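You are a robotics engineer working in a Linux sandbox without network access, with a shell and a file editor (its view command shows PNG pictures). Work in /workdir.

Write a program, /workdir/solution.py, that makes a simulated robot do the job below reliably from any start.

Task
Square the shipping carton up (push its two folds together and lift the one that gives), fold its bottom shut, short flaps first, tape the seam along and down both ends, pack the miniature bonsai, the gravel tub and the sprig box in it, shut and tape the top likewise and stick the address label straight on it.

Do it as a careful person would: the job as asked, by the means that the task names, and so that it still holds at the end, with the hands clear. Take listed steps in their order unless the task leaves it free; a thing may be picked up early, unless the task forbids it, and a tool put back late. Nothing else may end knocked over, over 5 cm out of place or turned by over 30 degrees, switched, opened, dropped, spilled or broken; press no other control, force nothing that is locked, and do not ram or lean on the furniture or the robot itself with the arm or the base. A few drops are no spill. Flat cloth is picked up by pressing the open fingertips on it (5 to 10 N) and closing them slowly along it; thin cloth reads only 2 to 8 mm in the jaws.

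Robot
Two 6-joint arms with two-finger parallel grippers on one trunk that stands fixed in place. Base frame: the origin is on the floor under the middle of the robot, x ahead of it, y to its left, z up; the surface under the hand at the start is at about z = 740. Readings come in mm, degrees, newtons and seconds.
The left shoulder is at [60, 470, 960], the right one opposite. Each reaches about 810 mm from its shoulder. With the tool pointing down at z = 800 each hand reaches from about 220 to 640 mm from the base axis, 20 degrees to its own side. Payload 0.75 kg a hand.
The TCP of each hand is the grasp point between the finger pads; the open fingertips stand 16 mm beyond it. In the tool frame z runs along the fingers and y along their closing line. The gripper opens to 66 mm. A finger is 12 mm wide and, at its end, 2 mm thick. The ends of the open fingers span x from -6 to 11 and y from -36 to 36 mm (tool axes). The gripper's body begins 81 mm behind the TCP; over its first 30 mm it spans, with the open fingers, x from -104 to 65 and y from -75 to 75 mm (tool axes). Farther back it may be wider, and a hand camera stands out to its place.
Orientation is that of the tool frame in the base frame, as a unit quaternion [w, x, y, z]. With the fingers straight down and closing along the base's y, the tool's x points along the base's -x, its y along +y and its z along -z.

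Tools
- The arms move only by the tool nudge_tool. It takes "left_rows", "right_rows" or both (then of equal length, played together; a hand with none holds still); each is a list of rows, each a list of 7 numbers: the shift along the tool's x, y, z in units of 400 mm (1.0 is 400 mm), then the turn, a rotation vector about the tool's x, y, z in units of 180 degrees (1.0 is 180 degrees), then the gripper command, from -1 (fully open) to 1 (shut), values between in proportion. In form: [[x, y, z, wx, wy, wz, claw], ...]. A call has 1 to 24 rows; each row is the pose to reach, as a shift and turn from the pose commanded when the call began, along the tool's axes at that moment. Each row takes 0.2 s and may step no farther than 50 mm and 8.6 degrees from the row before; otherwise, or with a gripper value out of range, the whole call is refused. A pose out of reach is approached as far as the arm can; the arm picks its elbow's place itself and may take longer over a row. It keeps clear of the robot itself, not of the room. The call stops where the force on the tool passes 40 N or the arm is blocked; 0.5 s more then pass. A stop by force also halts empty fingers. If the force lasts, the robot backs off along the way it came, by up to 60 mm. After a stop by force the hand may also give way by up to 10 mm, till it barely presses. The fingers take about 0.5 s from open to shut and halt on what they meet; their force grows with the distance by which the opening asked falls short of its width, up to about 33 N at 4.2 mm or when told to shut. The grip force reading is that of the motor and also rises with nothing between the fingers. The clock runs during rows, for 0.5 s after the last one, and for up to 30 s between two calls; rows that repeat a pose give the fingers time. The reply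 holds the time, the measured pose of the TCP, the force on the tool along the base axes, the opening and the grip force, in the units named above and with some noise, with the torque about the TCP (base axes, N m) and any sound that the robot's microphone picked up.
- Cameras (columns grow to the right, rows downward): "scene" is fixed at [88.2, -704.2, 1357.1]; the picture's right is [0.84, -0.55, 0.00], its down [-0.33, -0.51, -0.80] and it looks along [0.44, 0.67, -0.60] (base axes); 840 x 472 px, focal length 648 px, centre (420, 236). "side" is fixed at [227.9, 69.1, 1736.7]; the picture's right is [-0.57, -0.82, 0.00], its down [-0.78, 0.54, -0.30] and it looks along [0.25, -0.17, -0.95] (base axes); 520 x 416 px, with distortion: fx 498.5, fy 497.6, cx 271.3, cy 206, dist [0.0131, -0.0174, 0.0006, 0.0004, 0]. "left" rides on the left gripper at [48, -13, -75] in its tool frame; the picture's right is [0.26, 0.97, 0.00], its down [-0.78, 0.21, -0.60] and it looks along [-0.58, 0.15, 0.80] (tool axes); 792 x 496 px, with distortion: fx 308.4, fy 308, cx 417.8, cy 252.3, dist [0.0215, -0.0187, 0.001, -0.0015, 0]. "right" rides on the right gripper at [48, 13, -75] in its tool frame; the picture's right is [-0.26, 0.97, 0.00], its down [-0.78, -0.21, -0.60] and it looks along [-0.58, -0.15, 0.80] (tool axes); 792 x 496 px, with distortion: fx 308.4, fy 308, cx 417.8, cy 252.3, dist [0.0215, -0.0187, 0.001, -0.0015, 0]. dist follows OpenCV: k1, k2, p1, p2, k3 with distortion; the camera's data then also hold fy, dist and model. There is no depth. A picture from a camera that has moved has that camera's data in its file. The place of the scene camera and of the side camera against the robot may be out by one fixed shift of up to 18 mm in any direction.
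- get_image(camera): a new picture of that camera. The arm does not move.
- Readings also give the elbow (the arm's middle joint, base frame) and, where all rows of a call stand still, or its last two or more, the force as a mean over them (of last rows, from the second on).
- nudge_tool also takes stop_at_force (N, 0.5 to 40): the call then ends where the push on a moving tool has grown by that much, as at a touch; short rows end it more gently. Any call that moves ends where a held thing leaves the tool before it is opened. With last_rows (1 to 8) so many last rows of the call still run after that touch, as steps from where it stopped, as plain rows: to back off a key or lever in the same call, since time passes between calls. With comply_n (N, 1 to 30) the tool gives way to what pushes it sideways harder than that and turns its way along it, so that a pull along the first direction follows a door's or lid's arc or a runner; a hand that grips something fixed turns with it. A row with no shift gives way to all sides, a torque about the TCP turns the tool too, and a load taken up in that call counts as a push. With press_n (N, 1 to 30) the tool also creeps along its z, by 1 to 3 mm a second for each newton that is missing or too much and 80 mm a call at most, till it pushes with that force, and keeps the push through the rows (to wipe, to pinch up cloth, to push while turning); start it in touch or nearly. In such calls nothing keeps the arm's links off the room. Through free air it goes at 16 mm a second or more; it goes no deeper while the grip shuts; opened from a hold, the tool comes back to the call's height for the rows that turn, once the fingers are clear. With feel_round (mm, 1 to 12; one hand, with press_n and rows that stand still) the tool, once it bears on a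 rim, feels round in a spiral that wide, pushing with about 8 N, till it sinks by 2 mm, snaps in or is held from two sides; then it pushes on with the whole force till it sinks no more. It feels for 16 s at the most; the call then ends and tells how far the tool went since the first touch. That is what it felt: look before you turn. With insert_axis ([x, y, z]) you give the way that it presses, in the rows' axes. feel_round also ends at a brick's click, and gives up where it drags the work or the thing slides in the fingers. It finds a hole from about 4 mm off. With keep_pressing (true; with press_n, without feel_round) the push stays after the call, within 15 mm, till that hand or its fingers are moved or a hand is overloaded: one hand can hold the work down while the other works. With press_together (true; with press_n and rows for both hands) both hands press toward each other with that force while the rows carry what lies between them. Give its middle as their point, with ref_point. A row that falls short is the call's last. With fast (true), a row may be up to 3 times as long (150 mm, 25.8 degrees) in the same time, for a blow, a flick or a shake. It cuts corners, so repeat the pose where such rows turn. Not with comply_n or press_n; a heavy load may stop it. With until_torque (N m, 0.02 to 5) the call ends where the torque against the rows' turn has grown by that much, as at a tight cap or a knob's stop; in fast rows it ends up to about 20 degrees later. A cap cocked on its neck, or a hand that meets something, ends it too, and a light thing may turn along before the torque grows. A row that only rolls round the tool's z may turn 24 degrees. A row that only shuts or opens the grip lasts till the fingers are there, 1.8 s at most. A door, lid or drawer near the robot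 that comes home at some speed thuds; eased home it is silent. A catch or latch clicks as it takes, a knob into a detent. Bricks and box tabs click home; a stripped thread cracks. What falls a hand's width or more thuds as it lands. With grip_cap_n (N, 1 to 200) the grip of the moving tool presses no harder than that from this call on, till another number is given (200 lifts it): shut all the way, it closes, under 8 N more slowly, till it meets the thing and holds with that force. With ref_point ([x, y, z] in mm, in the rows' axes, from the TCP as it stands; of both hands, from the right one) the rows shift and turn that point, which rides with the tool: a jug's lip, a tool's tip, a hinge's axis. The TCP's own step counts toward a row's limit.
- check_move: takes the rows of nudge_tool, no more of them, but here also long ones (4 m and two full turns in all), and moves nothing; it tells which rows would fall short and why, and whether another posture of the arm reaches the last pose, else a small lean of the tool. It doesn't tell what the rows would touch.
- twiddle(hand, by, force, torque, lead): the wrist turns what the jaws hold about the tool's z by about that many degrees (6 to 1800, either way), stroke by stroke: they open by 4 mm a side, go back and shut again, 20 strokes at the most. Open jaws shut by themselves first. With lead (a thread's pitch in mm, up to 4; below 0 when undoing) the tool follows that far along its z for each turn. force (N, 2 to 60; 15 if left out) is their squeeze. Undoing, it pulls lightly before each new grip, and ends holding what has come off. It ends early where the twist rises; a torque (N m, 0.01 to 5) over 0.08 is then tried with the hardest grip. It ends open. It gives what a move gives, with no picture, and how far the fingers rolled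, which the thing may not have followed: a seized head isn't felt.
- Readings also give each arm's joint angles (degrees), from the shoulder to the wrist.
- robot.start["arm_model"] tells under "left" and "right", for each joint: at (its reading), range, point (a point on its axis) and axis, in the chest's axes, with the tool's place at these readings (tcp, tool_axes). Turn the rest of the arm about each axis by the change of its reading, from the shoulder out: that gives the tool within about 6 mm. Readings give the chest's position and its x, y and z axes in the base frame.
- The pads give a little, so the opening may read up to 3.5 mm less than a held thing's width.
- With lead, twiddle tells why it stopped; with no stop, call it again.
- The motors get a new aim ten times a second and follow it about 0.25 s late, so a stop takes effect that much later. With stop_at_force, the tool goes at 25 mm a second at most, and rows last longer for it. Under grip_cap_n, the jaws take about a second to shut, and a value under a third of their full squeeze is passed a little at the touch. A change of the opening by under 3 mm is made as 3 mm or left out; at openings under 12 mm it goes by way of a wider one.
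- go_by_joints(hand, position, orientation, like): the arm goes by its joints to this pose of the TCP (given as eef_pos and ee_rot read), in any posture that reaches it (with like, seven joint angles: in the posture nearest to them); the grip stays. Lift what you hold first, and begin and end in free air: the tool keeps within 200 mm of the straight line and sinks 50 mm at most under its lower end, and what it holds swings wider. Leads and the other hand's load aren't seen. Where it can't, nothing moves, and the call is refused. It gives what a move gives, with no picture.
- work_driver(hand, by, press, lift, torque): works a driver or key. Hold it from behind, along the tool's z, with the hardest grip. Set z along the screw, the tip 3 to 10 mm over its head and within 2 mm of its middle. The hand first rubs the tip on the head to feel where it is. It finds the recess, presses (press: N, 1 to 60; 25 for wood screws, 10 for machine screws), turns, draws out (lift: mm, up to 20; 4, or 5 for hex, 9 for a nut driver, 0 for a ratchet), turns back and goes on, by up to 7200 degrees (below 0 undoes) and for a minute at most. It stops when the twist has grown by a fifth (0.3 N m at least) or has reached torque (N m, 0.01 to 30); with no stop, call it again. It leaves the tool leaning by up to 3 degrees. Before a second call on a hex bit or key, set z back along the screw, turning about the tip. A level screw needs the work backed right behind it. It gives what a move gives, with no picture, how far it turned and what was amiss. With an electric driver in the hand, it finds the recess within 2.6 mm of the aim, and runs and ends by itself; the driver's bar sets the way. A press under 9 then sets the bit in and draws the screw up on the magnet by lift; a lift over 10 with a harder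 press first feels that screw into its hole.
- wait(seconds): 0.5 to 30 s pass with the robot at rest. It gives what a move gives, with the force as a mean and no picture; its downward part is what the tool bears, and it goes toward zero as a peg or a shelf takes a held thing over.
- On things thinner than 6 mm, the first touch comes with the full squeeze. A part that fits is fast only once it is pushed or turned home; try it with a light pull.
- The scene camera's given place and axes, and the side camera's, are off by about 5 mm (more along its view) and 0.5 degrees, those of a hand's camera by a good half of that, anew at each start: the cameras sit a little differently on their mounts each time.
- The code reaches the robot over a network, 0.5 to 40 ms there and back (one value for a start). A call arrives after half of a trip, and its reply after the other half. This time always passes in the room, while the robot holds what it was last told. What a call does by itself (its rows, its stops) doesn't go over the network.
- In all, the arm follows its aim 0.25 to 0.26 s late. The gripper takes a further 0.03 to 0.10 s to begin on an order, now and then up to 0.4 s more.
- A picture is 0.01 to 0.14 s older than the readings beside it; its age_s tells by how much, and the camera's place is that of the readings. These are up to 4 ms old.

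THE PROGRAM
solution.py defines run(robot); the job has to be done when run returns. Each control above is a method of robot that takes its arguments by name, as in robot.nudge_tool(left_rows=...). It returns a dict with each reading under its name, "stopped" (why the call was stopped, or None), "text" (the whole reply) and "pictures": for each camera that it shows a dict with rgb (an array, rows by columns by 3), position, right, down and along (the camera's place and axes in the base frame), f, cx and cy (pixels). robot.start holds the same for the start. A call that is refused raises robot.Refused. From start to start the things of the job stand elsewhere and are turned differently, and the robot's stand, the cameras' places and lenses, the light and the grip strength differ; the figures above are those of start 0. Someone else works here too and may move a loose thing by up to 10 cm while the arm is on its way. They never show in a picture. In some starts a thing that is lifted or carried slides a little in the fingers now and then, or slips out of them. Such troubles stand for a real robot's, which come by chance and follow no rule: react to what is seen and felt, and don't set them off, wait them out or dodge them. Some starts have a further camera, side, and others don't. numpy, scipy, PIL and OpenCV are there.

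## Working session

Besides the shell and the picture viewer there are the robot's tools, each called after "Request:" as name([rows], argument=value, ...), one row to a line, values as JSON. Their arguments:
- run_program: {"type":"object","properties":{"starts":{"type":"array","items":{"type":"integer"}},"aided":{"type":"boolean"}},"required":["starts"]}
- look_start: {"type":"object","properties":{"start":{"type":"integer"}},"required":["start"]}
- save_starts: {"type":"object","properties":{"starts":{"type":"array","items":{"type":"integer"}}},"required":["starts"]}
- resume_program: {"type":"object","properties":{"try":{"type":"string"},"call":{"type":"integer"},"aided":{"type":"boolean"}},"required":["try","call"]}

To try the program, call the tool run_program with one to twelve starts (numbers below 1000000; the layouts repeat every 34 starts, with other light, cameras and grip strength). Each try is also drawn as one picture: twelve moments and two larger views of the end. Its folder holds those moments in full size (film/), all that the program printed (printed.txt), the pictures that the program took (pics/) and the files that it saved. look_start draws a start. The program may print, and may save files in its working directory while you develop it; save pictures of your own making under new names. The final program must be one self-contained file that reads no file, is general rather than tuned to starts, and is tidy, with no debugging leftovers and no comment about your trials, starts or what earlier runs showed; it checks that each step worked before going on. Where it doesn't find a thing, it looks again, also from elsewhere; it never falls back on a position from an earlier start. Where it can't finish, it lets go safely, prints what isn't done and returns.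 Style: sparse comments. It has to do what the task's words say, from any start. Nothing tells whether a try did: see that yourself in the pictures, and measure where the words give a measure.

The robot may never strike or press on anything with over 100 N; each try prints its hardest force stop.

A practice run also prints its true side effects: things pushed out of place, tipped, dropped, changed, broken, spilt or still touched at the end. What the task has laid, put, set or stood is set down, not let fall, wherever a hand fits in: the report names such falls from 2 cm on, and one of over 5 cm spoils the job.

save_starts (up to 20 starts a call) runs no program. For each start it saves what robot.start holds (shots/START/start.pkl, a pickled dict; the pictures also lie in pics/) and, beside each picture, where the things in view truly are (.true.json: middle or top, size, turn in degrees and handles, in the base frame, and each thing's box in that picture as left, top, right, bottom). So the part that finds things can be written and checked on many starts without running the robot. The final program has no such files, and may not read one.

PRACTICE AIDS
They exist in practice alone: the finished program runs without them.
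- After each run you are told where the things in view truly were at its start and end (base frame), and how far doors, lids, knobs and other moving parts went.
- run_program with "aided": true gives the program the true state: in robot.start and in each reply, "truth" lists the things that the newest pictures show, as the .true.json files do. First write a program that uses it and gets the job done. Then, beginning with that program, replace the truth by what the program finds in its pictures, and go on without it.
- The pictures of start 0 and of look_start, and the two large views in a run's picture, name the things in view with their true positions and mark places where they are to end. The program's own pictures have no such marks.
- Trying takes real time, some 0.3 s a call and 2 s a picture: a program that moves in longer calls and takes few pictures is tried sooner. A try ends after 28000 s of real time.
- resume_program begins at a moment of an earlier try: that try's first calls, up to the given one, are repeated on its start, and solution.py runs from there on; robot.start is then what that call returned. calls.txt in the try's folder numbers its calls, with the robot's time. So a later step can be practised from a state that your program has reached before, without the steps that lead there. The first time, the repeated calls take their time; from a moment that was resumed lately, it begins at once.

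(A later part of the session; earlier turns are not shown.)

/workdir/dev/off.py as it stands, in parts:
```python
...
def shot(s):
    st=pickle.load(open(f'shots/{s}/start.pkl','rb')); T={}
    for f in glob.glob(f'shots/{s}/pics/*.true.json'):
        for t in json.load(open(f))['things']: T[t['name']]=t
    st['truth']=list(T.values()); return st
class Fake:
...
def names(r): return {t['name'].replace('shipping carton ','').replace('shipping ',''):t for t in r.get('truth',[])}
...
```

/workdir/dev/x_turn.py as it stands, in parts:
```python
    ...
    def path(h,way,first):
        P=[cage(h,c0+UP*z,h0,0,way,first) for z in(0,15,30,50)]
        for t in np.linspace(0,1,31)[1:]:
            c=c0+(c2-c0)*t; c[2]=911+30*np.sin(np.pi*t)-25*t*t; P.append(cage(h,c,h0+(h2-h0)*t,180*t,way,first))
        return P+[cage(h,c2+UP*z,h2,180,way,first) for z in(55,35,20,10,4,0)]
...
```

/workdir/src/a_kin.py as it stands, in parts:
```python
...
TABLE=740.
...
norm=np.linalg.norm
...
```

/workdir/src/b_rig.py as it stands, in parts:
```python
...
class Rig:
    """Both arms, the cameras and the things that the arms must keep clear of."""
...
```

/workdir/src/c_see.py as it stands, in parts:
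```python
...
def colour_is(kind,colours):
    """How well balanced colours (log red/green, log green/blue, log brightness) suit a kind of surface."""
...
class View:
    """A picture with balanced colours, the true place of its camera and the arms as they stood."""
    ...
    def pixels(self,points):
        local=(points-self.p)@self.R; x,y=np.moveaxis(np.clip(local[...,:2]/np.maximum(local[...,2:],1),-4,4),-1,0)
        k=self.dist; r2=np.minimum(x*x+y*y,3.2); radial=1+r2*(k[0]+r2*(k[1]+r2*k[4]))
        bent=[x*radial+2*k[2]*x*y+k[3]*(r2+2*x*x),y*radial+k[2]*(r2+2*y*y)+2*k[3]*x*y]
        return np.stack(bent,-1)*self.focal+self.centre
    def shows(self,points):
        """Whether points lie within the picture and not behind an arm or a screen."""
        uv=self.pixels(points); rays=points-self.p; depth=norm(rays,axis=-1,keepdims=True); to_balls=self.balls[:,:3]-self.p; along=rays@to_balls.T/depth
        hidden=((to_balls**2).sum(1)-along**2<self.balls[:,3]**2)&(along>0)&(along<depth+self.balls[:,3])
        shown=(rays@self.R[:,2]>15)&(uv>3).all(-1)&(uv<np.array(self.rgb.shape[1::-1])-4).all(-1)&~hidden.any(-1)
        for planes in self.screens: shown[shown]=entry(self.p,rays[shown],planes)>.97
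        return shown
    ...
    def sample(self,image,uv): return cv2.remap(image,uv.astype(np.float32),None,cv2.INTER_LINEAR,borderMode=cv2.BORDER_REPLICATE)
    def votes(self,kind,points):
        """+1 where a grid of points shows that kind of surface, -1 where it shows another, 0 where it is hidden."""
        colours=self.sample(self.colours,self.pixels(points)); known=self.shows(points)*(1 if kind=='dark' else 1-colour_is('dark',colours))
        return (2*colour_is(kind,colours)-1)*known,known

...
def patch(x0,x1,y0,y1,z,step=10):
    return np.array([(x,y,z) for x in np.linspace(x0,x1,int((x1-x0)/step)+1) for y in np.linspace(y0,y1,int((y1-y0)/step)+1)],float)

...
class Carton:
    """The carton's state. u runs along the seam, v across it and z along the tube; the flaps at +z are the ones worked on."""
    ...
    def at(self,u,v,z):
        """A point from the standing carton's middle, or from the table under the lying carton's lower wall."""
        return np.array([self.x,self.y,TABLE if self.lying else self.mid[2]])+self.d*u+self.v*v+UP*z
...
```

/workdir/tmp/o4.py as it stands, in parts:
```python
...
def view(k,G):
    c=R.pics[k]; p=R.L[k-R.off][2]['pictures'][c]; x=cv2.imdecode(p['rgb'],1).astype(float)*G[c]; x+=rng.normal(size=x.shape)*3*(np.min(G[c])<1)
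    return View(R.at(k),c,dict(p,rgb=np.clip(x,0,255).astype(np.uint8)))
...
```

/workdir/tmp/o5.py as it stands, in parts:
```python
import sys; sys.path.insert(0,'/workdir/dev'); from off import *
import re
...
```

Request:
save_starts(starts=[5020,5021,5022,5023,5024,5025,5026,5027,5028,5029,5030,5031,5032,5033,5034,5035,5036,5037,5038,5039])

```text
shots/5020: start.pkl, pics/000_scene.true.json, pics/000_right.true.json, pics/000_left.true.json, pics/000_side.true.json
shots/5021: start.pkl, pics/000_scene.true.json, pics/000_right.true.json, pics/000_left.true.json, pics/000_side.true.json
shots/5022: start.pkl, pics/000_scene.true.json, pics/000_right.true.json, pics/000_left.true.json, pics/000_side.true.json
shots/5023: start.pkl, pics/000_scene.true.json, pics/000_right.true.json, pics/000_left.true.json, pics/000_side.true.json
shots/5024: start.pkl, pics/000_scene.true.json, pics/000_right.true.json, pics/000_left.true.json, pics/000_side.true.json
shots/5025: start.pkl, pics/000_scene.true.json, pics/000_right.true.json, pics/000_left.true.json, pics/000_side.true.json
shots/5026: start.pkl, pics/000_scene.true.json, pics/000_right.true.json, pics/000_left.true.json, pics/000_side.true.json
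shots/5027: start.pkl, pics/000_scene.true.json, pics/000_right.true.json, pics/000_left.true.json, pics/000_side.true.json
shots/5028: start.pkl, pics/000_scene.true.json, pics/000_right.true.json, pics/000_left.true.json, pics/000_side.true.json
shots/5029: start.pkl, pics/000_scene.true.json, pics/000_right.true.json, pics/000_left.true.json, pics/000_side.true.json
shots/5030: start.pkl, pics/000_scene.true.json, pics/000_right.true.json, pics/000_left.true.json, pics/000_side.true.json
shots/5031: start.pkl, pics/000_scene.true.json, pics/000_right.true.json, pics/000_left.true.json, pics/000_side.true.json
shots/5032: start.pkl, pics/000_scene.true.json, pics/000_right.true.json, pics/000_left.true.json, pics/000_side.true.json
shots/5033: start.pkl, pics/000_scene.true.json, pics/000_right.true.json, pics/000_left.true.json, pics/000_side.true.json
shots/5034: start.pkl, pics/000_scene.true.json, pics/000_right.true.json, pics/000_left.true.json, pics/000_side.true.json
shots/5035: start.pkl, pics/000_scene.true.json, pics/000_right.true.json, pics/000_left.true.json, pics/000_side.true.json
shots/5036: start.pkl, pics/000_scene.true.json, pics/000_right.true.json, pics/000_left.true.json, pics/000_side.true.json
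shots/5037: start.pkl, pics/000_scene.true.json, pics/000_right.true.json, pics/000_left.true.json, pics/000_side.true.json
shots/5038: start.pkl, pics/000_scene.true.json, pics/000_right.true.json, pics/000_left.true.json, pics/000_side.true.json
shots/5039: start.pkl, pics/000_scene.true.json, pics/000_right.true.json, pics/000_left.true.json, pics/000_side.true.json
```

Request:
save_starts(starts=[5040,5041,5042,5043,5044,5045,5046,5047,5048,5049,5050,5051,5052,5053,5054,5055,5056,5057,5058,5059])

```text
shots/5040: start.pkl, pics/000_scene.true.json, pics/000_right.true.json, pics/000_left.true.json, pics/000_side.true.json
shots/5041: start.pkl, pics/000_scene.true.json, pics/000_right.true.json, pics/000_left.true.json, pics/000_side.true.json
shots/5042: start.pkl, pics/000_scene.true.json, pics/000_right.true.json, pics/000_left.true.json, pics/000_side.true.json
shots/5043: start.pkl, pics/000_scene.true.json, pics/000_right.true.json, pics/000_left.true.json, pics/000_side.true.json
shots/5044: start.pkl, pics/000_scene.true.json, pics/000_right.true.json, pics/000_left.true.json, pics/000_side.true.json
shots/5045: start.pkl, pics/000_scene.true.json, pics/000_right.true.json, pics/000_left.true.json, pics/000_side.true.json
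shots/5046: start.pkl, pics/000_scene.true.json, pics/000_right.true.json, pics/000_left.true.json, pics/000_side.true.json
shots/5047: start.pkl, pics/000_scene.true.json, pics/000_right.true.json, pics/000_left.true.json, pics/000_side.true.json
shots/5048: start.pkl, pics/000_scene.true.json, pics/000_right.true.json, pics/000_left.true.json, pics/000_side.true.json
shots/5049: start.pkl, pics/000_scene.true.json, pics/000_right.true.json, pics/000_left.true.json, pics/000_side.true.json
shots/5050: start.pkl, pics/000_scene.true.json, pics/000_right.true.json, pics/000_left.true.json, pics/000_side.true.json
shots/5051: start.pkl, pics/000_scene.true.json, pics/000_right.true.json, pics/000_left.true.json, pics/000_side.true.json
shots/5052: start.pkl, pics/000_scene.true.json, pics/000_right.true.json, pics/000_left.true.json, pics/000_side.true.json
shots/5053: start.pkl, pics/000_scene.true.json, pics/000_right.true.json, pics/000_left.true.json, pics/000_side.true.json
shots/5054: start.pkl, pics/000_scene.true.json, pics/000_right.true.json, pics/000_left.true.json, pics/000_side.true.json
shots/5055: start.pkl, pics/000_scene.true.json, pics/000_right.true.json, pics/000_left.true.json, pics/000_side.true.json
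shots/5056: start.pkl, pics/000_scene.true.json, pics/000_right.true.json, pics/000_left.true.json, pics/000_side.true.json
shots/5057: start.pkl, pics/000_scene.true.json, pics/000_right.true.json, pics/000_left.true.json, pics/000_side.true.json
shots/5058: start.pkl, pics/000_scene.true.json, pics/000_right.true.json, pics/000_left.true.json, pics/000_side.true.json
shots/5059: start.pkl, pics/000_scene.true.json, pics/000_right.true.json, pics/000_left.true.json, pics/000_side.true.json
```

Request:
save_starts(starts=[5060,5061,5062,5063,5064,5065,5066,5067,5068,5069,5070,5071,5072,5073,5074,5075,5076,5077,5078,5079])

```text
shots/5060: start.pkl, pics/000_scene.true.json, pics/000_right.true.json, pics/000_left.true.json, pics/000_side.true.json
shots/5061: start.pkl, pics/000_scene.true.json, pics/000_right.true.json, pics/000_left.true.json, pics/000_side.true.json
shots/5062: start.pkl, pics/000_scene.true.json, pics/000_right.true.json, pics/000_left.true.json, pics/000_side.true.json
shots/5063: start.pkl, pics/000_scene.true.json, pics/000_right.true.json, pics/000_left.true.json, pics/000_side.true.json
shots/5064: start.pkl, pics/000_scene.true.json, pics/000_right.true.json, pics/000_left.true.json, pics/000_side.true.json
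shots/5065: start.pkl, pics/000_scene.true.json, pics/000_right.true.json, pics/000_left.true.json, pics/000_side.true.json
shots/5066: start.pkl, pics/000_scene.true.json, pics/000_right.true.json, pics/000_left.true.json, pics/000_side.true.json
shots/5067: start.pkl, pics/000_scene.true.json, pics/000_right.true.json, pics/000_left.true.json, pics/000_side.true.json
shots/5068: start.pkl, pics/000_scene.true.json, pics/000_right.true.json, pics/000_left.true.json, pics/000_side.true.json
shots/5069: start.pkl, pics/000_scene.true.json, pics/000_right.true.json, pics/000_left.true.json, pics/000_side.true.json
shots/5070: start.pkl, pics/000_scene.true.json, pics/000_right.true.json, pics/000_left.true.json, pics/000_side.true.json
shots/5071: start.pkl, pics/000_scene.true.json, pics/000_right.true.json, pics/000_left.true.json, pics/000_side.true.json
shots/5072: start.pkl, pics/000_scene.true.json, pics/000_right.true.json, pics/000_left.true.json, pics/000_side.true.json
shots/5073: start.pkl, pics/000_scene.true.json, pics/000_right.true.json, pics/000_left.true.json, pics/000_side.true.json
shots/5074: start.pkl, pics/000_scene.true.json, pics/000_right.true.json, pics/000_left.true.json, pics/000_side.true.json
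shots/5075: start.pkl, pics/000_scene.true.json, pics/000_right.true.json, pics/000_left.true.json, pics/000_side.true.json
shots/5076: start.pkl, pics/000_scene.true.json, pics/000_right.true.json, pics/000_left.true.json, pics/000_side.true.json
shots/5077: start.pkl, pics/000_scene.true.json, pics/000_right.true.json, pics/000_left.true.json, pics/000_side.true.json
shots/5078: start.pkl, pics/000_scene.true.json, pics/000_right.true.json, pics/000_left.true.json, pics/000_side.true.json
shots/5079: start.pkl, pics/000_scene.true.json, pics/000_right.true.json, pics/000_left.true.json, pics/000_side.true.json
```

```bash
cd /workdir; cat > tmp/o6.py <<'E'
import sys; sys.path.insert(0,'/workdir/dev'); from off import *
rows=[]
for s in sorted(int(x) for x in os.listdir('shots') if x.isdigit() and int(x)>=5000):
    st=shot(s); rig=Rig(Fake(st)); T=names(st); c=T.get('carton')
    if not c: continue
    flat=Carton(*c['centre'][:2],c['yaw'],2,True); P=np.array([flat.at(u,w,7) for u in range(-60,220,20) for w in range(-90,91,20)])[None]; pts=patch(320,700,-500,440,TABLE,12)[None]
    for cam in('scene','left','right'):
        v=View(rig,cam,st['pictures'][cam]); x=v.sample(v.rgb,v.pixels(pts)); t=v.shows(pts)&(x[...,0]<.88*x[...,1])&(x[...,0]<.9*x[...,2]); votes,known=v.votes('card',P); col=v.sample(v.colours,v.pixels(pts))
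        rows.append((s,cam,np.median(x[t],0).round(),round(float(np.median(votes[known>.5])),2) if known.sum()>15 else None,round(float(colour_is('table',col[t]).mean()),2),(rig.tints.get(cam,(0,np.full(2,np.nan)))[1]*100).round()))
print(len(rows))
for key,n in((lambda r:-r[2][1:].max(),6),(lambda r:r[2][1],3),(lambda r:r[3] or 9,4),(lambda r:r[4],3),(lambda r:-np.nan_to_num(norm(r[5]),nan=99),5)):
    print('--'); [print(*r) for r in sorted(rows,key=key)[:n]]
E
python3 tmp/o6.py
```

```text
213
--
5044 left [156. 235. 243.] 1.0 0.96 [nan nan]
5019 left [145. 213. 218.] 1.0 0.98 [-1. -5.]
5038 right [149. 215. 210.] 1.0 0.96 [ 1. -1.]
5000 left [144. 209. 205.] 1.0 0.98 [ 1. -1.]
5011 right [119. 192. 209.] 1.0 0.95 [-10. -11.]
5068 right [139. 208. 200.] 1.0 1.0 [-3.  1.]
--
5018 scene [ 86. 129. 128.] 1.0 0.94 [-2. -2.]
5042 scene [ 86. 130. 123.] 1.0 0.96 [-2.  2.]
5069 scene [ 86. 133. 129.] 1.0 0.94 [-4. -0.]
--
5000 scene [114. 165. 161.] 1.0 0.99 [ 1. -1.]
5000 left [144. 209. 205.] 1.0 0.98 [ 1. -1.]
5000 right [130. 196. 198.] 1.0 0.98 [-4. -4.]
5001 scene [ 98. 144. 139.] 1.0 0.95 [-0.  1.]
--
5026 scene [ 96. 151. 169.] 1.0 0.9 [ -6. -13.]
5044 scene [ 86. 141. 143.] 1.0 0.9 [-10.  -4.]
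5073 scene [ 86. 135. 138.] 1.0 0.9 [-7. -5.]
--
5044 left [156. 235. 243.] 1.0 0.96 [nan nan]
5011 right [119. 192. 209.] 1.0 0.95 [-10. -11.]
5026 scene [ 96. 151. 169.] 1.0 0.9 [ -6. -13.]
5008 scene [ 85. 139. 142.] 1.0 0.94 [-10.  -5.]
5021 scene [104. 164. 173.] 1.0 0.95 [-6. -9.]
```

```bash
cd /workdir; cat src/g_flaps.py; for s in 210 217 213; do grep -A8 '== 6' runs/127_start$s/out.txt | cut -c1-170; done
```

```text
#: Folding the flaps
BENT=31.
def ledge_pose(carton,hand,roll,angle,up=0.):
    """Level fingers on the top edge of the short flap on the hand's side."""
    R=orient(carton.head+90+90*SIDE[hand],angle/5,roll*SIDE[hand]); upward=unit(UP-R[:,2]*R[2,2])
    return by_tip(carton.flap(hand,angle,carton.FLAP)+R[:,2]*21+upward*11.2+UP*up,R)
def poke_pose(carton,hand,roll,angle,off=5.):
    """Shut fingertips on the face of the short flap on the hand's side."""
    out=carton.wall(hand)[1]; lean=np.interp(angle,[15,100,135,165],[36,26,15,5]); R=frame(-UP*cos(lean)-out*sin(lean),out)@rz(roll*SIDE[hand]-90)
    return by_tip(carton.flap(hand,angle,np.interp(angle,[50,100,150],[60,45,40]),off,-30*(hand=='right')),R)
def crease_pose(carton,name,roll,angle,back=0.):
    """The left hand pinching the end of a long flap."""
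    upward=UP*cos(angle)-carton.wall(name)[1]*sin(angle); R=frame(carton.d*cos(15)-upward*sin(15),cross(upward,carton.d))@rz(roll)
    return carton.flap(name,angle,57,0,-84)-R[:,2]*back,R
def ledge_move(hand): return Move(hand,lambda carton,roll:[ledge_pose(carton,hand,roll,*at) for at in((0,40),(0,0),(60,0))],(90,-90))
def poke_move(hand):
    def path(carton,roll):
        first=max(15,getattr(carton,hand)-11)
        return [above(poke_pose(carton,hand,roll,first,20),45),*(poke_pose(carton,hand,roll,a) for a in np.linspace(first,150,3))]
    return Move(hand,path,(-60,-90,-120,120,90,60))
def crease_move(name,goal=None):
    def path(carton,roll):
        first=getattr(carton,name); last=carton.toward(goal or carton,1)
        return [crease_pose(carton,name,roll,first,65),*(crease_pose(carton.toward(last,t),name,roll,first) for t in(0,.33,.66)),*(crease_pose(last,name,roll,*at) for at in((first,0),(35,0),(70,0),(40,65)))]
    return Move('left',path,(0,180),40)
def carry_move(start): return Move('left',lambda carton,roll:crease_move('front',carton).path(start,roll),(0,180),40)
FLAP_MOVES=[*map(ledge_move,HANDS),*map(poke_move,HANDS),crease_move('back'),crease_move('front')]
def pinch(rig,hands):
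    rig.grip(hands,0); DBG('pinch',[rig[hand].opening for hand in hands])
    for hand in hands: rig[hand].held='carton'
    if min(rig[hand].opening for hand in hands)<1: raise Trouble('a flap was missed')
def start_short_flaps(rig):
    """Presses the upright short flaps down by their top edges, which does not skew the carton."""
    for _ in range(3):
        hands=[hand for hand in HANDS if getattr(rig.carton,hand)<17]
        if not hands: return
        carton,*rolls=approach(rig,*map(ledge_move,HANDS))
        def at(angle,up): return {hand:ledge_pose(carton,hand,roll,angle,up) for hand,roll in zip(HANDS,rolls)}
        rig.move_both(at(0,6)); rig.settle(*HANDS)
        for angle in(0,8,16,26,40,60): rig.move_both(at(angle,-5 if angle else -2),4)
        DBG_LOOK('edge'); rig.play({hand:[at(*step)[hand] for step in((50,4),(40,4),(30,4),(20,4),(10,40))] for hand in HANDS})
        expect(rig,carton.but(left=26,right=26)); track(rig,loose=HANDS)
    raise Trouble('the short flaps did not bend')
def fold_short_flaps(rig):
    """Overbends the short flaps. The right hand then keeps its flap down, as the contents do not let that one go far."""
    start_short_flaps(rig); hands=HANDS; most={'left':150,'right':110 if rig.carton.closed_below else 150}
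    for attempt in range(3):
        carton,*rolls=approach(rig,*map(poke_move,hands)); rolls=dict(zip(hands,rolls)); first={hand:max(15,getattr(carton,hand)-11) for hand in hands}
        def arc(hand,start,end): return [poke_pose(carton,hand,rolls[hand],a) for a in np.linspace(start,end,8)]
        rig.move_both({hand:poke_pose(carton,hand,rolls[hand],first[hand],20) for hand in hands}); rig.settle(*hands)
        for start,end in((15,60),(60,100),(100,150)):
            for hand in hands: rig[hand].exert(carton.wall(hand)[1]*2*(end>100)-UP*2*(end>60))
            rig.play({hand:arc(hand,*np.clip([start,end],first[hand],most[hand])) for hand in hands})
        DBG_LOOK('over'); rig.wait(15+7*attempt); rig['left'].exert(); rig['right'].exert(-UP*2); rig['right'].held='carton'
        rig.play({hand:arc(hand,most[hand]-5,70 if hand=='left' else 94) for hand in hands}); rig.withdraw(left=UP*110-carton.d*20)
        expect(rig,carton.but(left=86,right=94)); hands=('left',)
        if track(rig,hands,hands).left>72: return
    if rig.carton.left<55: raise Trouble('the left short flap does not stay down')
def pinch_flap(rig,name,goal=None):
    """Pinches the end of a long flap and, given a goal, carries the carton there. Returns the hand's roll."""
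    goal=goal and goal.but(shear=rig.carton.shear); carton,roll=approach(rig,crease_move(name,goal)); angle=getattr(carton,name)
    rig.move('left',*crease_pose(carton,name,roll,angle,50)); rig.settle('left'); rig.move('left',*crease_pose(carton,name,roll,angle),step=15); rig.settle('left'); pinch(rig,['left'])
    if goal:
        rig.play({'left':[crease_pose(carton.toward(goal,t),name,roll,angle) for t in np.linspace(0,1,int(apart(carton,goal)/18)+2)[1:]]})
        expect(rig,carton.toward(goal,1)); rig.settle('left')
    return roll
def free_flap(rig,name,roll,angle):
    rig.grip(['left'],24); rig['left'].hold(None); rig.move('left',*crease_pose(rig.carton,name,roll,angle,65),step=15)
    expect(rig,rig.carton.but(**{name:angle})); return getattr(track(rig,('left',),(name,)),name)
def within_reach(rig,moves,place):
    """Brings the carton to its place if it has come to stand where the moves cannot be made."""
    if can_make(rig,moves): return
    goal=place(rig)
    if apart(goal,rig.carton)<5: return
    if rig.carton.front>70: return carry_caged(rig,goal)
    name=max(('front','back'),key=lambda name:crease_move(name,goal).best(rig,rig.carton)[0])
    free_flap(rig,name,pinch_flap(rig,name,goal),getattr(rig.carton,name))
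def crease(rig,name,goal=None):
    """Bends a long flap inward until it stays half shut; first it may carry the carton by that flap."""
    for attempt in range(3):
        roll=pinch_flap(rig,name,None if attempt else goal); carton,left=rig.carton,rig['left']; angles=np.linspace(getattr(carton,name),70+4*attempt,4)
        def arc(start,end): return {'left':[crease_pose(carton,name,roll,a) for a in np.linspace(start,end,7)[1:]]}
        for start,end in zip(angles,angles[1:]): left.exert(-UP*8,cross(carton.wall(name)[1],UP)*(.6-.46*sin(end))); rig.play(arc(start,end))
        DBG_LOOK('creased'); rig.wait(15); left.exert(); rig.play(arc(end,40))
        if free_flap(rig,name,roll,40)>BENT: return
    raise Trouble(f'the {name} flap does not stay bent')
def hold_pose(carton,height):
    """The left hand's fingers lying along the seam, their undersides on the edges of the long flaps."""
    R=orient(carton.head,15)
    return carton.at(-100,0,55.7+height)+R[:,2]*48-R[:,0]*25,R
def press_pose(carton,u,v,turn,down,up=0.):
    R=orient(carton.head+turn,down)
    return by_tip(carton.at(u,v,carton.TOP+1+up)-R[:,0]*6,R)
ASIDE=(-78,58,-56,48)
HOLD_MOVE=Move('left',lambda carton,_:[*(hold_pose(carton,height) for height in(100,50,0)),press_pose(carton,-55,0,0,45),press_pose(carton,*ASIDE)],gap=66)
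def hold_shut(rig):
    """Gathers both long flaps under the left hand's fingers and keeps them down."""
    carton,_=approach(rig,HOLD_MOVE); left=rig['left']; force=0.
    rig.move('left',*hold_pose(carton,75)); rig.settle('left'); rig.move('left',*hold_pose(carton,53),step=8); left.held='carton'
    for _ in range(18):
        p,R=left.pose; height=(p-R[:,2]*48+R[:,0]*25-carton.mid)[2]-55.7; force=np.clip(force+left.miss[2]/left.give(UP),0,22); DBG('hold',height,force,MISS('left'))
        if height<5 or height<11 and force>9: break
        left.exert(-UP*force); gap=max(20,2*(69-np.sqrt(carton.FLAP**2-min(height,70)**2)))
        if gap<left.gap-3: rig.play({'left':[(*left.aim,width) for width in(*np.arange(left.gap,gap,-10)[1:],gap,gap)]})
        if height<43 and left.gap: rig.grip(['left'],0,2)
        rig.play({'left':[hold_pose(carton,height-t*(7 if left.gap else 12)) for t in(.5,1)]})
    else: raise Trouble('the long flaps did not go down')
    left.exert(-UP*np.clip(force,6,10))
    for down,gap in((19,24),(45,30)): rig.move('left',*press_pose(carton,-55,0,0,down),gap)
    expect(rig,carton.but(left=90,right=90,front=90,back=90)); track(rig,('right',))
== 6 tape the bottom #329
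339 track 3 <383,-172,-49.6 s89.5 87,85,40,39> 90 0.6 |T 384,-174 y-50 t90 kb40 kt1 fb40 lb87 lw89 rb87
342 hold 54 0.4 l:0.9,1.8,1.7
344 hold 52 1.6 l:-0.2,-0.1,5.3
346 hold 49 2.7 l:-0.8,-1,5.1
348 hold 45 3.6 l:-0.2,0,4
349 hold 36 3.1 l:2.8,2.6,-1.9
351 hold 24 3.3 l:0,0.5,0.7
352 hold 13.5 3.7 l:-1.8,-0.2,1.8
== 6 tape the bottom #319
329 track 3 <384,-173,-49.1 s90.0 88,85,39,39> 96 0.6 |T 382,-168 y-48 t90 kb38 kt1 fb39 ft1 lb86 lw89 rb86
335 hold 59 1.4 l:-0.4,-0.9,6.4
337 hold 56 2.4 l:-0.1,-0.6,4.3
339 hold 52 3.2 l:-0.6,-0.5,3.8
341 hold 48 3.9 l:-0.7,-0.3,3
343 hold 43 4.5 l:-0.9,-0.5,2.9
344 hold 38 4.9 l:0.2,0.2,1.9
346 hold 26 4.9 l:-2.6,-1,-0.1
== 6 tape the bottom #362
372 track 3 <381,-173,-48.7 s89.5 86,85,40,41> 92 0.6 |T 380,-172 y-48 t90 kb40 kt1 fb40 ft2 lb87 lw89 rb86
377 hold 56 0.8 l:0.3,-0.5,3.8
379 hold 54 1.9 l:1.7,-0.4,4.9
381 hold 49 2.5 l:3.5,0.8,2.6
383 hold 43 2.9 l:4,1.4,1.9
384 hold 37 3.1 l:4.7,1.8,0.7
386 hold 37 6 l:5.6,0.6,13.5
387 hold 36 8.8 l:5.1,-0.2,12.8
```

```bash
cd /workdir; for s in 210 217 213; do grep -A26 '== 6' runs/127_start$s/out.txt | tail -18 | cut -c1-130 | grep -v ' rol '; echo; done; grep -l 'slid out of reach' runs/12[2-7]*/out.txt | wc -l;  grep -l 'hold_shut:' runs/12[2-7]*/out.txt; ls -d runs/12[2367]* | wc -l
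```

```text
353 hold 3.5 4.2 l:-0.7,-0.3,2.5
358 track 3 <379,-173,-54.8 s87.9 90,90,90,90> 87 0.7 |T 380,-175 y-55 t90 kb90 kt2 fb90 ft1 lb90 lw88 rb90
Trouble in the step "tape the bottom": the carton has slid out of reach
tape:1503
379 review <378,-173,-55.0 s88.4 89,90,51,50> 91 |T 379,-174 y-55 t90 kb51 fb51 ft2 lb88 lw88 rb88
379 station <380,-175,-50.0 s90.0 89,90,51,50> 94 7.7,10,9.5,10,4.6,10
388 track 3 <379,-173,-55.0 s88.2 89,90,51,50> 94 0.5 |T 379,-174 y-55 t90 kb51 kt2 fb51 ft2 lb88 lw88 rb88
395 pinch 2.3
405 track 3 <379,-175,-50.0 s88.0 89,90,50,50> 90 0.5 |T 379,-176 y-50 t90 kb50 fb50 ft2 lb88 lw88 rb88
415 track 3 <378,-175,-50.2 s88.1 89,90,50,50> 90 0.6 |T 379,-176 y-50 t90 kb50 fb50 ft2 lb88 lw88 rb88
421 hold 51 0 l:0.1,0.3,-2.1
423 hold 45 0.4 l:0.4,0.2,1.9
425 hold 40 1 l:0.1,-0.6,2.6
427 hold 31 1.6 l:0.2,-0.5,3
428 hold 19.5 1.9 l:0.6,0.7,1.2
429 hold 8.7 2.2 l:0.1,-0.5,1.3
430 hold 3.1 3.8 l:0.4,-0.6,7.4
435 track 3 <373,-173,-50.8 s87.1 90,90,90,90> 94 0.7 |T 373,-174 y-51 t90 kb90 fb90 ft2 lb90 lw88 rb90

347 hold 13.8 4.9 l:-1.4,-0.5,0.2
348 hold 4.5 5.6 l:-1.3,-0.6,2.9
353 track 3 <375,-176,-54.7 s87.4 90,90,90,90> 95 0.9 |T 377,-170 y-55 t90 kb90 fb90 ft2 lb90 lw88 rb90
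Trouble in the step "tape the bottom": the carton has slid out of reach
tape:1503
374 review <374,-174,-55.1 s88.6 90,90,50,50> 96 |T 374,-168 y-54 t90 kb50 fb50 ft2 lb88 lw89 rb88
374 station <380,-175,-50.0 s90.0 90,90,50,50> 41 7.7,10,9.5,10,4.6,10
383 track 3 <374,-173,-54.9 s88.9 90,90,50,50> 98 0.5 |T 374,-168 y-54 t90 kb50 fb50 ft2 lb88 lw89 rb88
392 pinch 2.4
398 track 3 <381,-174,-50.0 s89.2 90,90,50,50> 98 0.4 |T 382,-168 y-49 t90 kb50 fb50 ft1 lb88 lw89 rb88
408 track 3 <382,-174,-50.3 s89.5 90,90,50,50> 96 0.7 |T 382,-168 y-49 t90 kb50 fb50 ft1 lb88 lw89 rb88
411 hold 52 0 l:-0.3,-0.2,-0.9
413 hold 49 1.1 l:0.8,-0.4,4.9
415 hold 44 1.6 l:-0.6,-1.2,2.3
416 hold 42 2.7 l:-0.6,-1.8,5.2
418 hold 26 1.9 l:0.6,0.5,-3.7
419 hold 17 2.5 l:0,-1,3
420 hold 6.6 3 l:-0.4,-0.4,2.2

388 hold 33 10.9 l:4.2,-0.2,9.7
Trouble in the step "tape the bottom": stopped in row 2 (left hand): the held thing left the tool; the commanded pose is now the m
tape:1502 hold_shut:1040 play:207 check:217
411 review <330,-163,-58.4 s88.3 86,86,45,44> 93 |T 334,-162 y-58 t90 kb46 fb46 ft1 lb89 lw87 rb89
411 station <380,-175,-50.0 s90.0 86,86,45,44> 46 7.7,10,9.5,10,4.6,10
419 track 3 <332,-164,-58.1 s87.8 86,86,45,44> 99 0.5 |T 334,-162 y-58 t90 kb46 fb46 ft1 lb89 lw87 rb89
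430 pinch 2.2
440 track 3 <381,-177,-49.7 s89.1 86,86,44,44> 94 0.5 |T 382,-175 y-49 t90 kb45 fb44 ft1 lb89 lw88 rb89
451 track 3 <381,-179,-49.6 s87.3 86,86,44,44> 95 0.8 |T 382,-175 y-49 t90 kb45 fb44 ft1 lb89 lw88 rb89
456 hold 57 0.9 l:-0.5,-0.8,4.2
458 hold 52 1.5 l:-1.5,-0.8,2.8
460 hold 49 2.6 l:-2.2,-0.9,4.8
462 hold 44 3.1 l:-0.9,0.6,2.4
463 hold 42 4.1 l:0.1,1.1,4.6
465 hold 28 3.6 l:-2.5,-0.4,-2.1
466 hold 15.3 3.6 l:-1.1,-0.8,-0.4
467 hold 5.4 4.1 l:-0.5,0.1,2.4
468 hold 2.5 6.2 l:-1,-1.3,10.1

6
runs/126_start204/out.txt
runs/126_start209/out.txt
runs/126_start212/out.txt
runs/127_start213/out.txt
48
```

```bash
cd /workdir; ./bd; cp -r src bak/src_0825; ./bf bak/final_0825.py; ./bd; rm -f runs/0[0-8]*/log.pkl.tmp
```

```text
unused in module FLAP
unused in module BOARD
unused in module TOP
3647 lines 140598 bytes
```

Request:
run_program(starts=[215,224,225,226,227,228,229,230,231,232,233,234], aided=true)

```text
start 215: the program ran to its end; ended at 1389 s after 1167 calls; force stops 0; side effects: none; picture: runs/132_start215/film.png
truly, at the start (base frame, mm): shipping carton middle [500.0, -5.0, 742.0], turned -90.0 degrees; miniature bonsai middle [369.0, 172.0, 783.0], turned -42.0 degrees; shipping carton inside top [450.0, -5.0, 818.0], turned -90.0 degrees; gravel tub middle [516.0, 314.0, 771.0], turned -155.0 degrees; sprig box middle [372.0, 273.0, 757.0], turned 162.0 degrees; address label middle [605.0, 270.0, 815.0], turned -90.0 degrees; shipping carton front bottom flap middle [406.0, -5.0, 742.0], turned to 0.0 degrees (shut 90.0, open 0.0); shipping carton back bottom flap middle [406.0, -155.0, 751.0], turned to 0.0 degrees (shut 90.0, open 0.0); shipping carton left bottom flap middle [410.0, 30.0, 748.0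], turned to 0.0 degrees (shut 90.0, open 0.0); shipping carton back wall middle [500.0, -155.0, 751.0], turned to 178.0 degrees (shut 90.0, open 0.0); shipping carton left wall middle [500.0, 30.0, 748.0], turned to 2.0 degrees (shut 90.0, open 0.0); shipping carton front top flap middle [594.0, -5.0, 742.0], turned to 0.0 degrees (shut 90.0, open 0.0); shipping carton left top flap middle [590.0, 30.0, 748.0], turned to 0.0 degrees (shut 90.0, open 0.0); shipping carton back top flap middle [594.0, -155.0, 751.0], turned to 0.0 degrees (shut 90.0, open 0.0); label feeder middle [631.0, 270.0, 777.0], turned -90.0 degrees; red tape gun middle [514.0, -406.0, 769.0], turned 10.0 degrees
truly, at the end (base frame, mm): miniature bonsai middle [385.0, -176.0, 788.0], turned 124.0 degrees; gravel tub middle [432.0, -221.0, 778.0], turned -145.0 degrees; sprig box middle [330.0, -125.0, 765.0], turned 131.0 degrees; address label middle [357.0, -181.0, 855.0], turned -138.0 degrees; shipping carton right top flap middle [423.0, -221.0, 849.0], turned to 89.9 degrees (shut 90.0, open 0.0); shipping carton back top flap middle [345.0, -193.0, 853.0], turned to 90.2 degrees (shut 90.0, open 0.0); shipping carton back wall middle [317.0, -218.0, 797.0], turned to 90.6 degrees (shut 90.0, open 0.0); shipping carton right wall middle [448.0, -250.0, 797.0], turned to 89.4 degrees (shut 90.0, open 0.0); red tape gun middle [519.0, -407.0, 769.0], turned 11.0 degrees; shipping carton front top flap middle [402.0, -140.0, 853.0], turned to 90.2 degrees (shut 90.0, open 0.0); shipping carton left top flap middle [324.0, -112.0, 849.0], turned to 89.9 degrees (shut 90.0, open 0.0); shipping carton back bottom flap middle [345.0, -193.0, 742.0], turned to 90.0 degrees (shut 90.0, open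 0.0); shipping carton front bottom flap middle [402.0, -140.0, 742.0], turned to 90.0 degrees (shut 90.0, open 0.0); shipping carton left wall middle [298.0, -83.0, 797.0], turned to 89.4 degrees (shut 90.0, open 0.0); shipping carton left bottom flap middle [324.0, -112.0, 745.0], turned to 89.7 degrees (shut 90.0, open 0.0); label feeder middle [631.0, 270.0, 777.0], turned -90.0 degrees
truly, parts that move: shipping carton front bottom flap turns from 90 (shut) to 0 (open) degrees: 0 at the start, -4.4 to 90.3 on the way, 90 at the end; shipping carton back bottom flap turns from 90 (shut) to 0 (open) degrees: 0 at the start, -6.9 to 90.3 on the way, 90 at the end; shipping carton left bottom flap turns from 90 (shut) to 0 (open) degrees: 0 at the start, 0 to 141.1 on the way, 89.7 at the end; shipping carton back wall turns from 90 (shut) to 0 (open) degrees: 178 at the start, 46.6 to 178 on the way, 90.6 at the end; shipping carton left wall turns from 90 (shut) to 0 (open) degrees: 2 at the start, 2 to 133.4 on the way, 89.4 at the end; shipping carton front top flap turns from 90 (shut) to 0 (open) degrees: 0 at the start, -44.8 to 90.3 on the way, 90.2 at the end; shipping carton left top flap turns from 90 (shut) to 0 (open) degrees: 0 at the start, 0 to 141.1 on the way, 89.9 at the end; shipping carton back top flap turns from 90 (shut) to 0 (open) degrees: 0 at the start, -45.4 to 90.3 on the way, 90.2 at the end

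start 224: the program ran to its end; ended at 1339 s after 1110 calls; force stops 0; side effects: none; picture: runs/132_start224/film.png
truly, at the start (base frame, mm): shipping carton middle [399.0, -115.0, 742.0], turned -92.0 degrees; miniature bonsai middle [368.0, 59.0, 783.0], turned 160.0 degrees; shipping carton inside top [349.0, -114.0, 818.0], turned -92.0 degrees; gravel tub middle [308.0, 211.0, 771.0], turned 143.0 degrees; sprig box middle [483.0, 254.0, 757.0], turned 20.0 degrees; address label middle [588.0, 173.0, 815.0], turned -88.0 degrees; shipping carton left bottom flap middle [310.0, -77.0, 748.0], turned to 0.0 degrees (shut 90.0, open 0.0); shipping carton front bottom flap middle [305.0, -112.0, 742.0], turned to 0.0 degrees (shut 90.0, open 0.0); shipping carton left wall middle [400.0, -80.0, 748.0], turned to 2.0 degrees (shut 90.0, open 0.0); shipping carton left top flap middle [490.0, -83.0, 748.0], turned to 0.0 degrees (shut 90.0, open 0.0); shipping carton back bottom flap middle [301.0, -262.0, 751.0], turned to 0.0 degrees (shut 90.0, open 0.0); shipping carton front top flap middle [493.0, -118.0, 742.0], turned to 0.0 degrees (shut 90.0, open 0.0); shipping carton back wall middle [394.0, -265.0, 751.0], turned to 178.0 degrees (shut 90.0, open 0.0); shipping carton back top flap middle [488.0, -268.0, 751.0], turned to 0.0 degrees (shut 90.0, open 0.0); leaflet middle [701.0, -170.0, 873.0], turned -94.0 degrees; label feeder middle [614.0, 174.0, 777.0], turned -88.0 degrees
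truly, at the end (base frame, mm): shipping carton middle [428.0, -116.0, 797.0], turned -48.0 degrees; miniature bonsai middle [380.0, -174.0, 788.0], turned -5.0 degrees; shipping carton inside top [370.0, -167.0, 748.0], turned -48.0 degrees; gravel tub middle [424.0, -224.0, 778.0], turned -136.0 degrees; sprig box middle [328.0, -123.0, 765.0], turned -52.0 degrees; address label middle [353.0, -179.0, 855.0], turned -138.0 degrees; shipping carton right top flap middle [419.0, -223.0, 849.0], turned to 90.0 degrees (shut 90.0, open 0.0); shipping carton back top flap middle [342.0, -194.0, 853.0], turned to 90.3 degrees (shut 90.0, open 0.0); shipping carton back wall middle [314.0, -219.0, 797.0], turned to 90.6 degrees (shut 90.0, open 0.0); shipping carton right wall middle [445.0, -252.0, 797.0], turned to 89.4 degrees (shut 90.0, open 0.0); red tape gun middle [452.0, -548.0, 769.0], turned 17.0 degrees; shipping carton front top flap middle [399.0, -142.0, 853.0], turned to 90.2 degrees (shut 90.0, open 0.0); shipping carton left top flap middle [322.0, -113.0, 849.0], turned to 90.0 degrees (shut 90.0, open 0.0); shipping carton back bottom flap middle [342.0, -194.0, 742.0], turned to 90.0 degrees (shut 90.0, open 0.0); shipping carton front bottom flap middle [399.0, -142.0, 742.0], turned to 90.0 degrees (shut 90.0, open 0.0); shipping carton left wall middle [296.0, -84.0, 797.0], turned to 89.4 degrees (shut 90.0, open 0.0)
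truly, parts that move: shipping carton left bottom flap turns from 90 (shut) to 0 (open) degrees: 0 at the start, 0 to 140.9 on the way, 89.7 at the end; shipping carton front bottom flap turns from 90 (shut) to 0 (open) degrees: 0 at the start, -3.7 to 90.3 on the way, 90 at the end; shipping carton left wall turns from 90 (shut) to 0 (open) degrees: 2 at the start, 2 to 134.7 on the way, 89.4 at the end; shipping carton left top flap turns from 90 (shut) to 0 (open) degrees: 0 at the start, -5.2 to 141.1 on the way, 90 at the end; shipping carton back bottom flap turns from 90 (shut) to 0 (open) degrees: 0 at the start, -4.9 to 90.3 on the way, 90 at the end; shipping carton front top flap turns from 90 (shut) to 0 (open) degrees: 0 at the start, -45.5 to 90.3 on the way, 90.2 at the end; shipping carton back wall turns from 90 (shut) to 0 (open) degrees: 178 at the start, 45.3 to 178 on the way, 90.6 at the end; shipping carton back top flap turns from 90 (shut) to 0 (open) degrees: 0 at the start, -44.7 to 90.3 on the way, 90.3 at the end

start 225: the program ran to its end; ended at 1270 s after 1053 calls; force stops 0; side effects: none; picture: runs/132_start225/film.png
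truly, at the start (base frame, mm): shipping carton middle [356.0, -76.0, 742.0], turned -74.0 degrees; miniature bonsai middle [344.0, 296.0, 783.0], turned 24.0 degrees; shipping carton inside top [308.0, -89.0, 818.0], turned -74.0 degrees; gravel tub middle [379.0, 194.0, 771.0], turned -120.0 degrees; sprig box middle [469.0, 278.0, 757.0], turned 100.0 degrees; address label middle [562.0, 233.0, 815.0], turned -82.0 degrees; shipping carton left wall middle [347.0, -42.0, 748.0], turned to 2.0 degrees (shut 90.0, open 0.0); shipping carton left bottom flap middle [260.0, -67.0, 748.0], turned to 0.0 degrees (shut 90.0, open 0.0); label feeder middle [588.0, 236.0, 777.0], turned -82.0 degrees; shipping carton front bottom flap middle [266.0, -101.0, 742.0], turned to 0.0 degrees (shut 90.0, open 0.0); shipping carton left top flap middle [433.0, -17.0, 748.0], turned to 0.0 degrees (shut 90.0, open 0.0); shipping carton front top flap middle [446.0, -50.0, 742.0], turned to 0.0 degrees (shut 90.0, open 0.0); shipping carton back wall middle [397.0, -220.0, 751.0], turned to 178.0 degrees (shut 90.0, open 0.0); shipping carton back bottom flap middle [307.0, -246.0, 751.0], turned to 0.0 degrees (shut 90.0, open 0.0); shipping carton back top flap middle [487.0, -194.0, 751.0], turned to 0.0 degrees (shut 90.0, open 0.0)
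truly, at the end (base frame, mm): shipping carton middle [435.0, -115.0, 797.0], turned -48.0 degrees; miniature bonsai middle [389.0, -176.0, 788.0], turned -179.0 degrees; shipping carton inside top [378.0, -166.0, 748.0], turned -48.0 degrees; gravel tub middle [434.0, -224.0, 778.0], turned 43.0 degrees; sprig box middle [335.0, -124.0, 765.0], turned 131.0 degrees; address label middle [362.0, -179.0, 855.0], turned -138.0 degrees; shipping carton right top flap middle [427.0, -222.0, 849.0], turned to 90.0 degrees (shut 90.0, open 0.0); shipping carton back top flap middle [350.0, -193.0, 853.0], turned to 90.3 degrees (shut 90.0, open 0.0); red tape gun middle [444.0, -489.0, 769.0], turned 9.0 degrees; shipping carton back wall middle [322.0, -219.0, 797.0], turned to 90.6 degrees (shut 90.0, open 0.0); shipping carton right wall middle [453.0, -250.0, 797.0], turned to 89.4 degrees (shut 90.0, open 0.0); shipping carton front top flap middle [406.0, -140.0, 853.0], turned to 90.2 degrees (shut 90.0, open 0.0); shipping carton left top flap middle [329.0, -112.0, 849.0], turned to 90.0 degrees (shut 90.0, open 0.0); shipping carton back bottom flap middle [350.0, -193.0, 742.0], turned to 90.0 degrees (shut 90.0, open 0.0); shipping carton front bottom flap middle [406.0, -140.0, 742.0], turned to 90.0 degrees (shut 90.0, open 0.0); label feeder middle [588.0, 236.0, 777.0], turned -82.0 degrees
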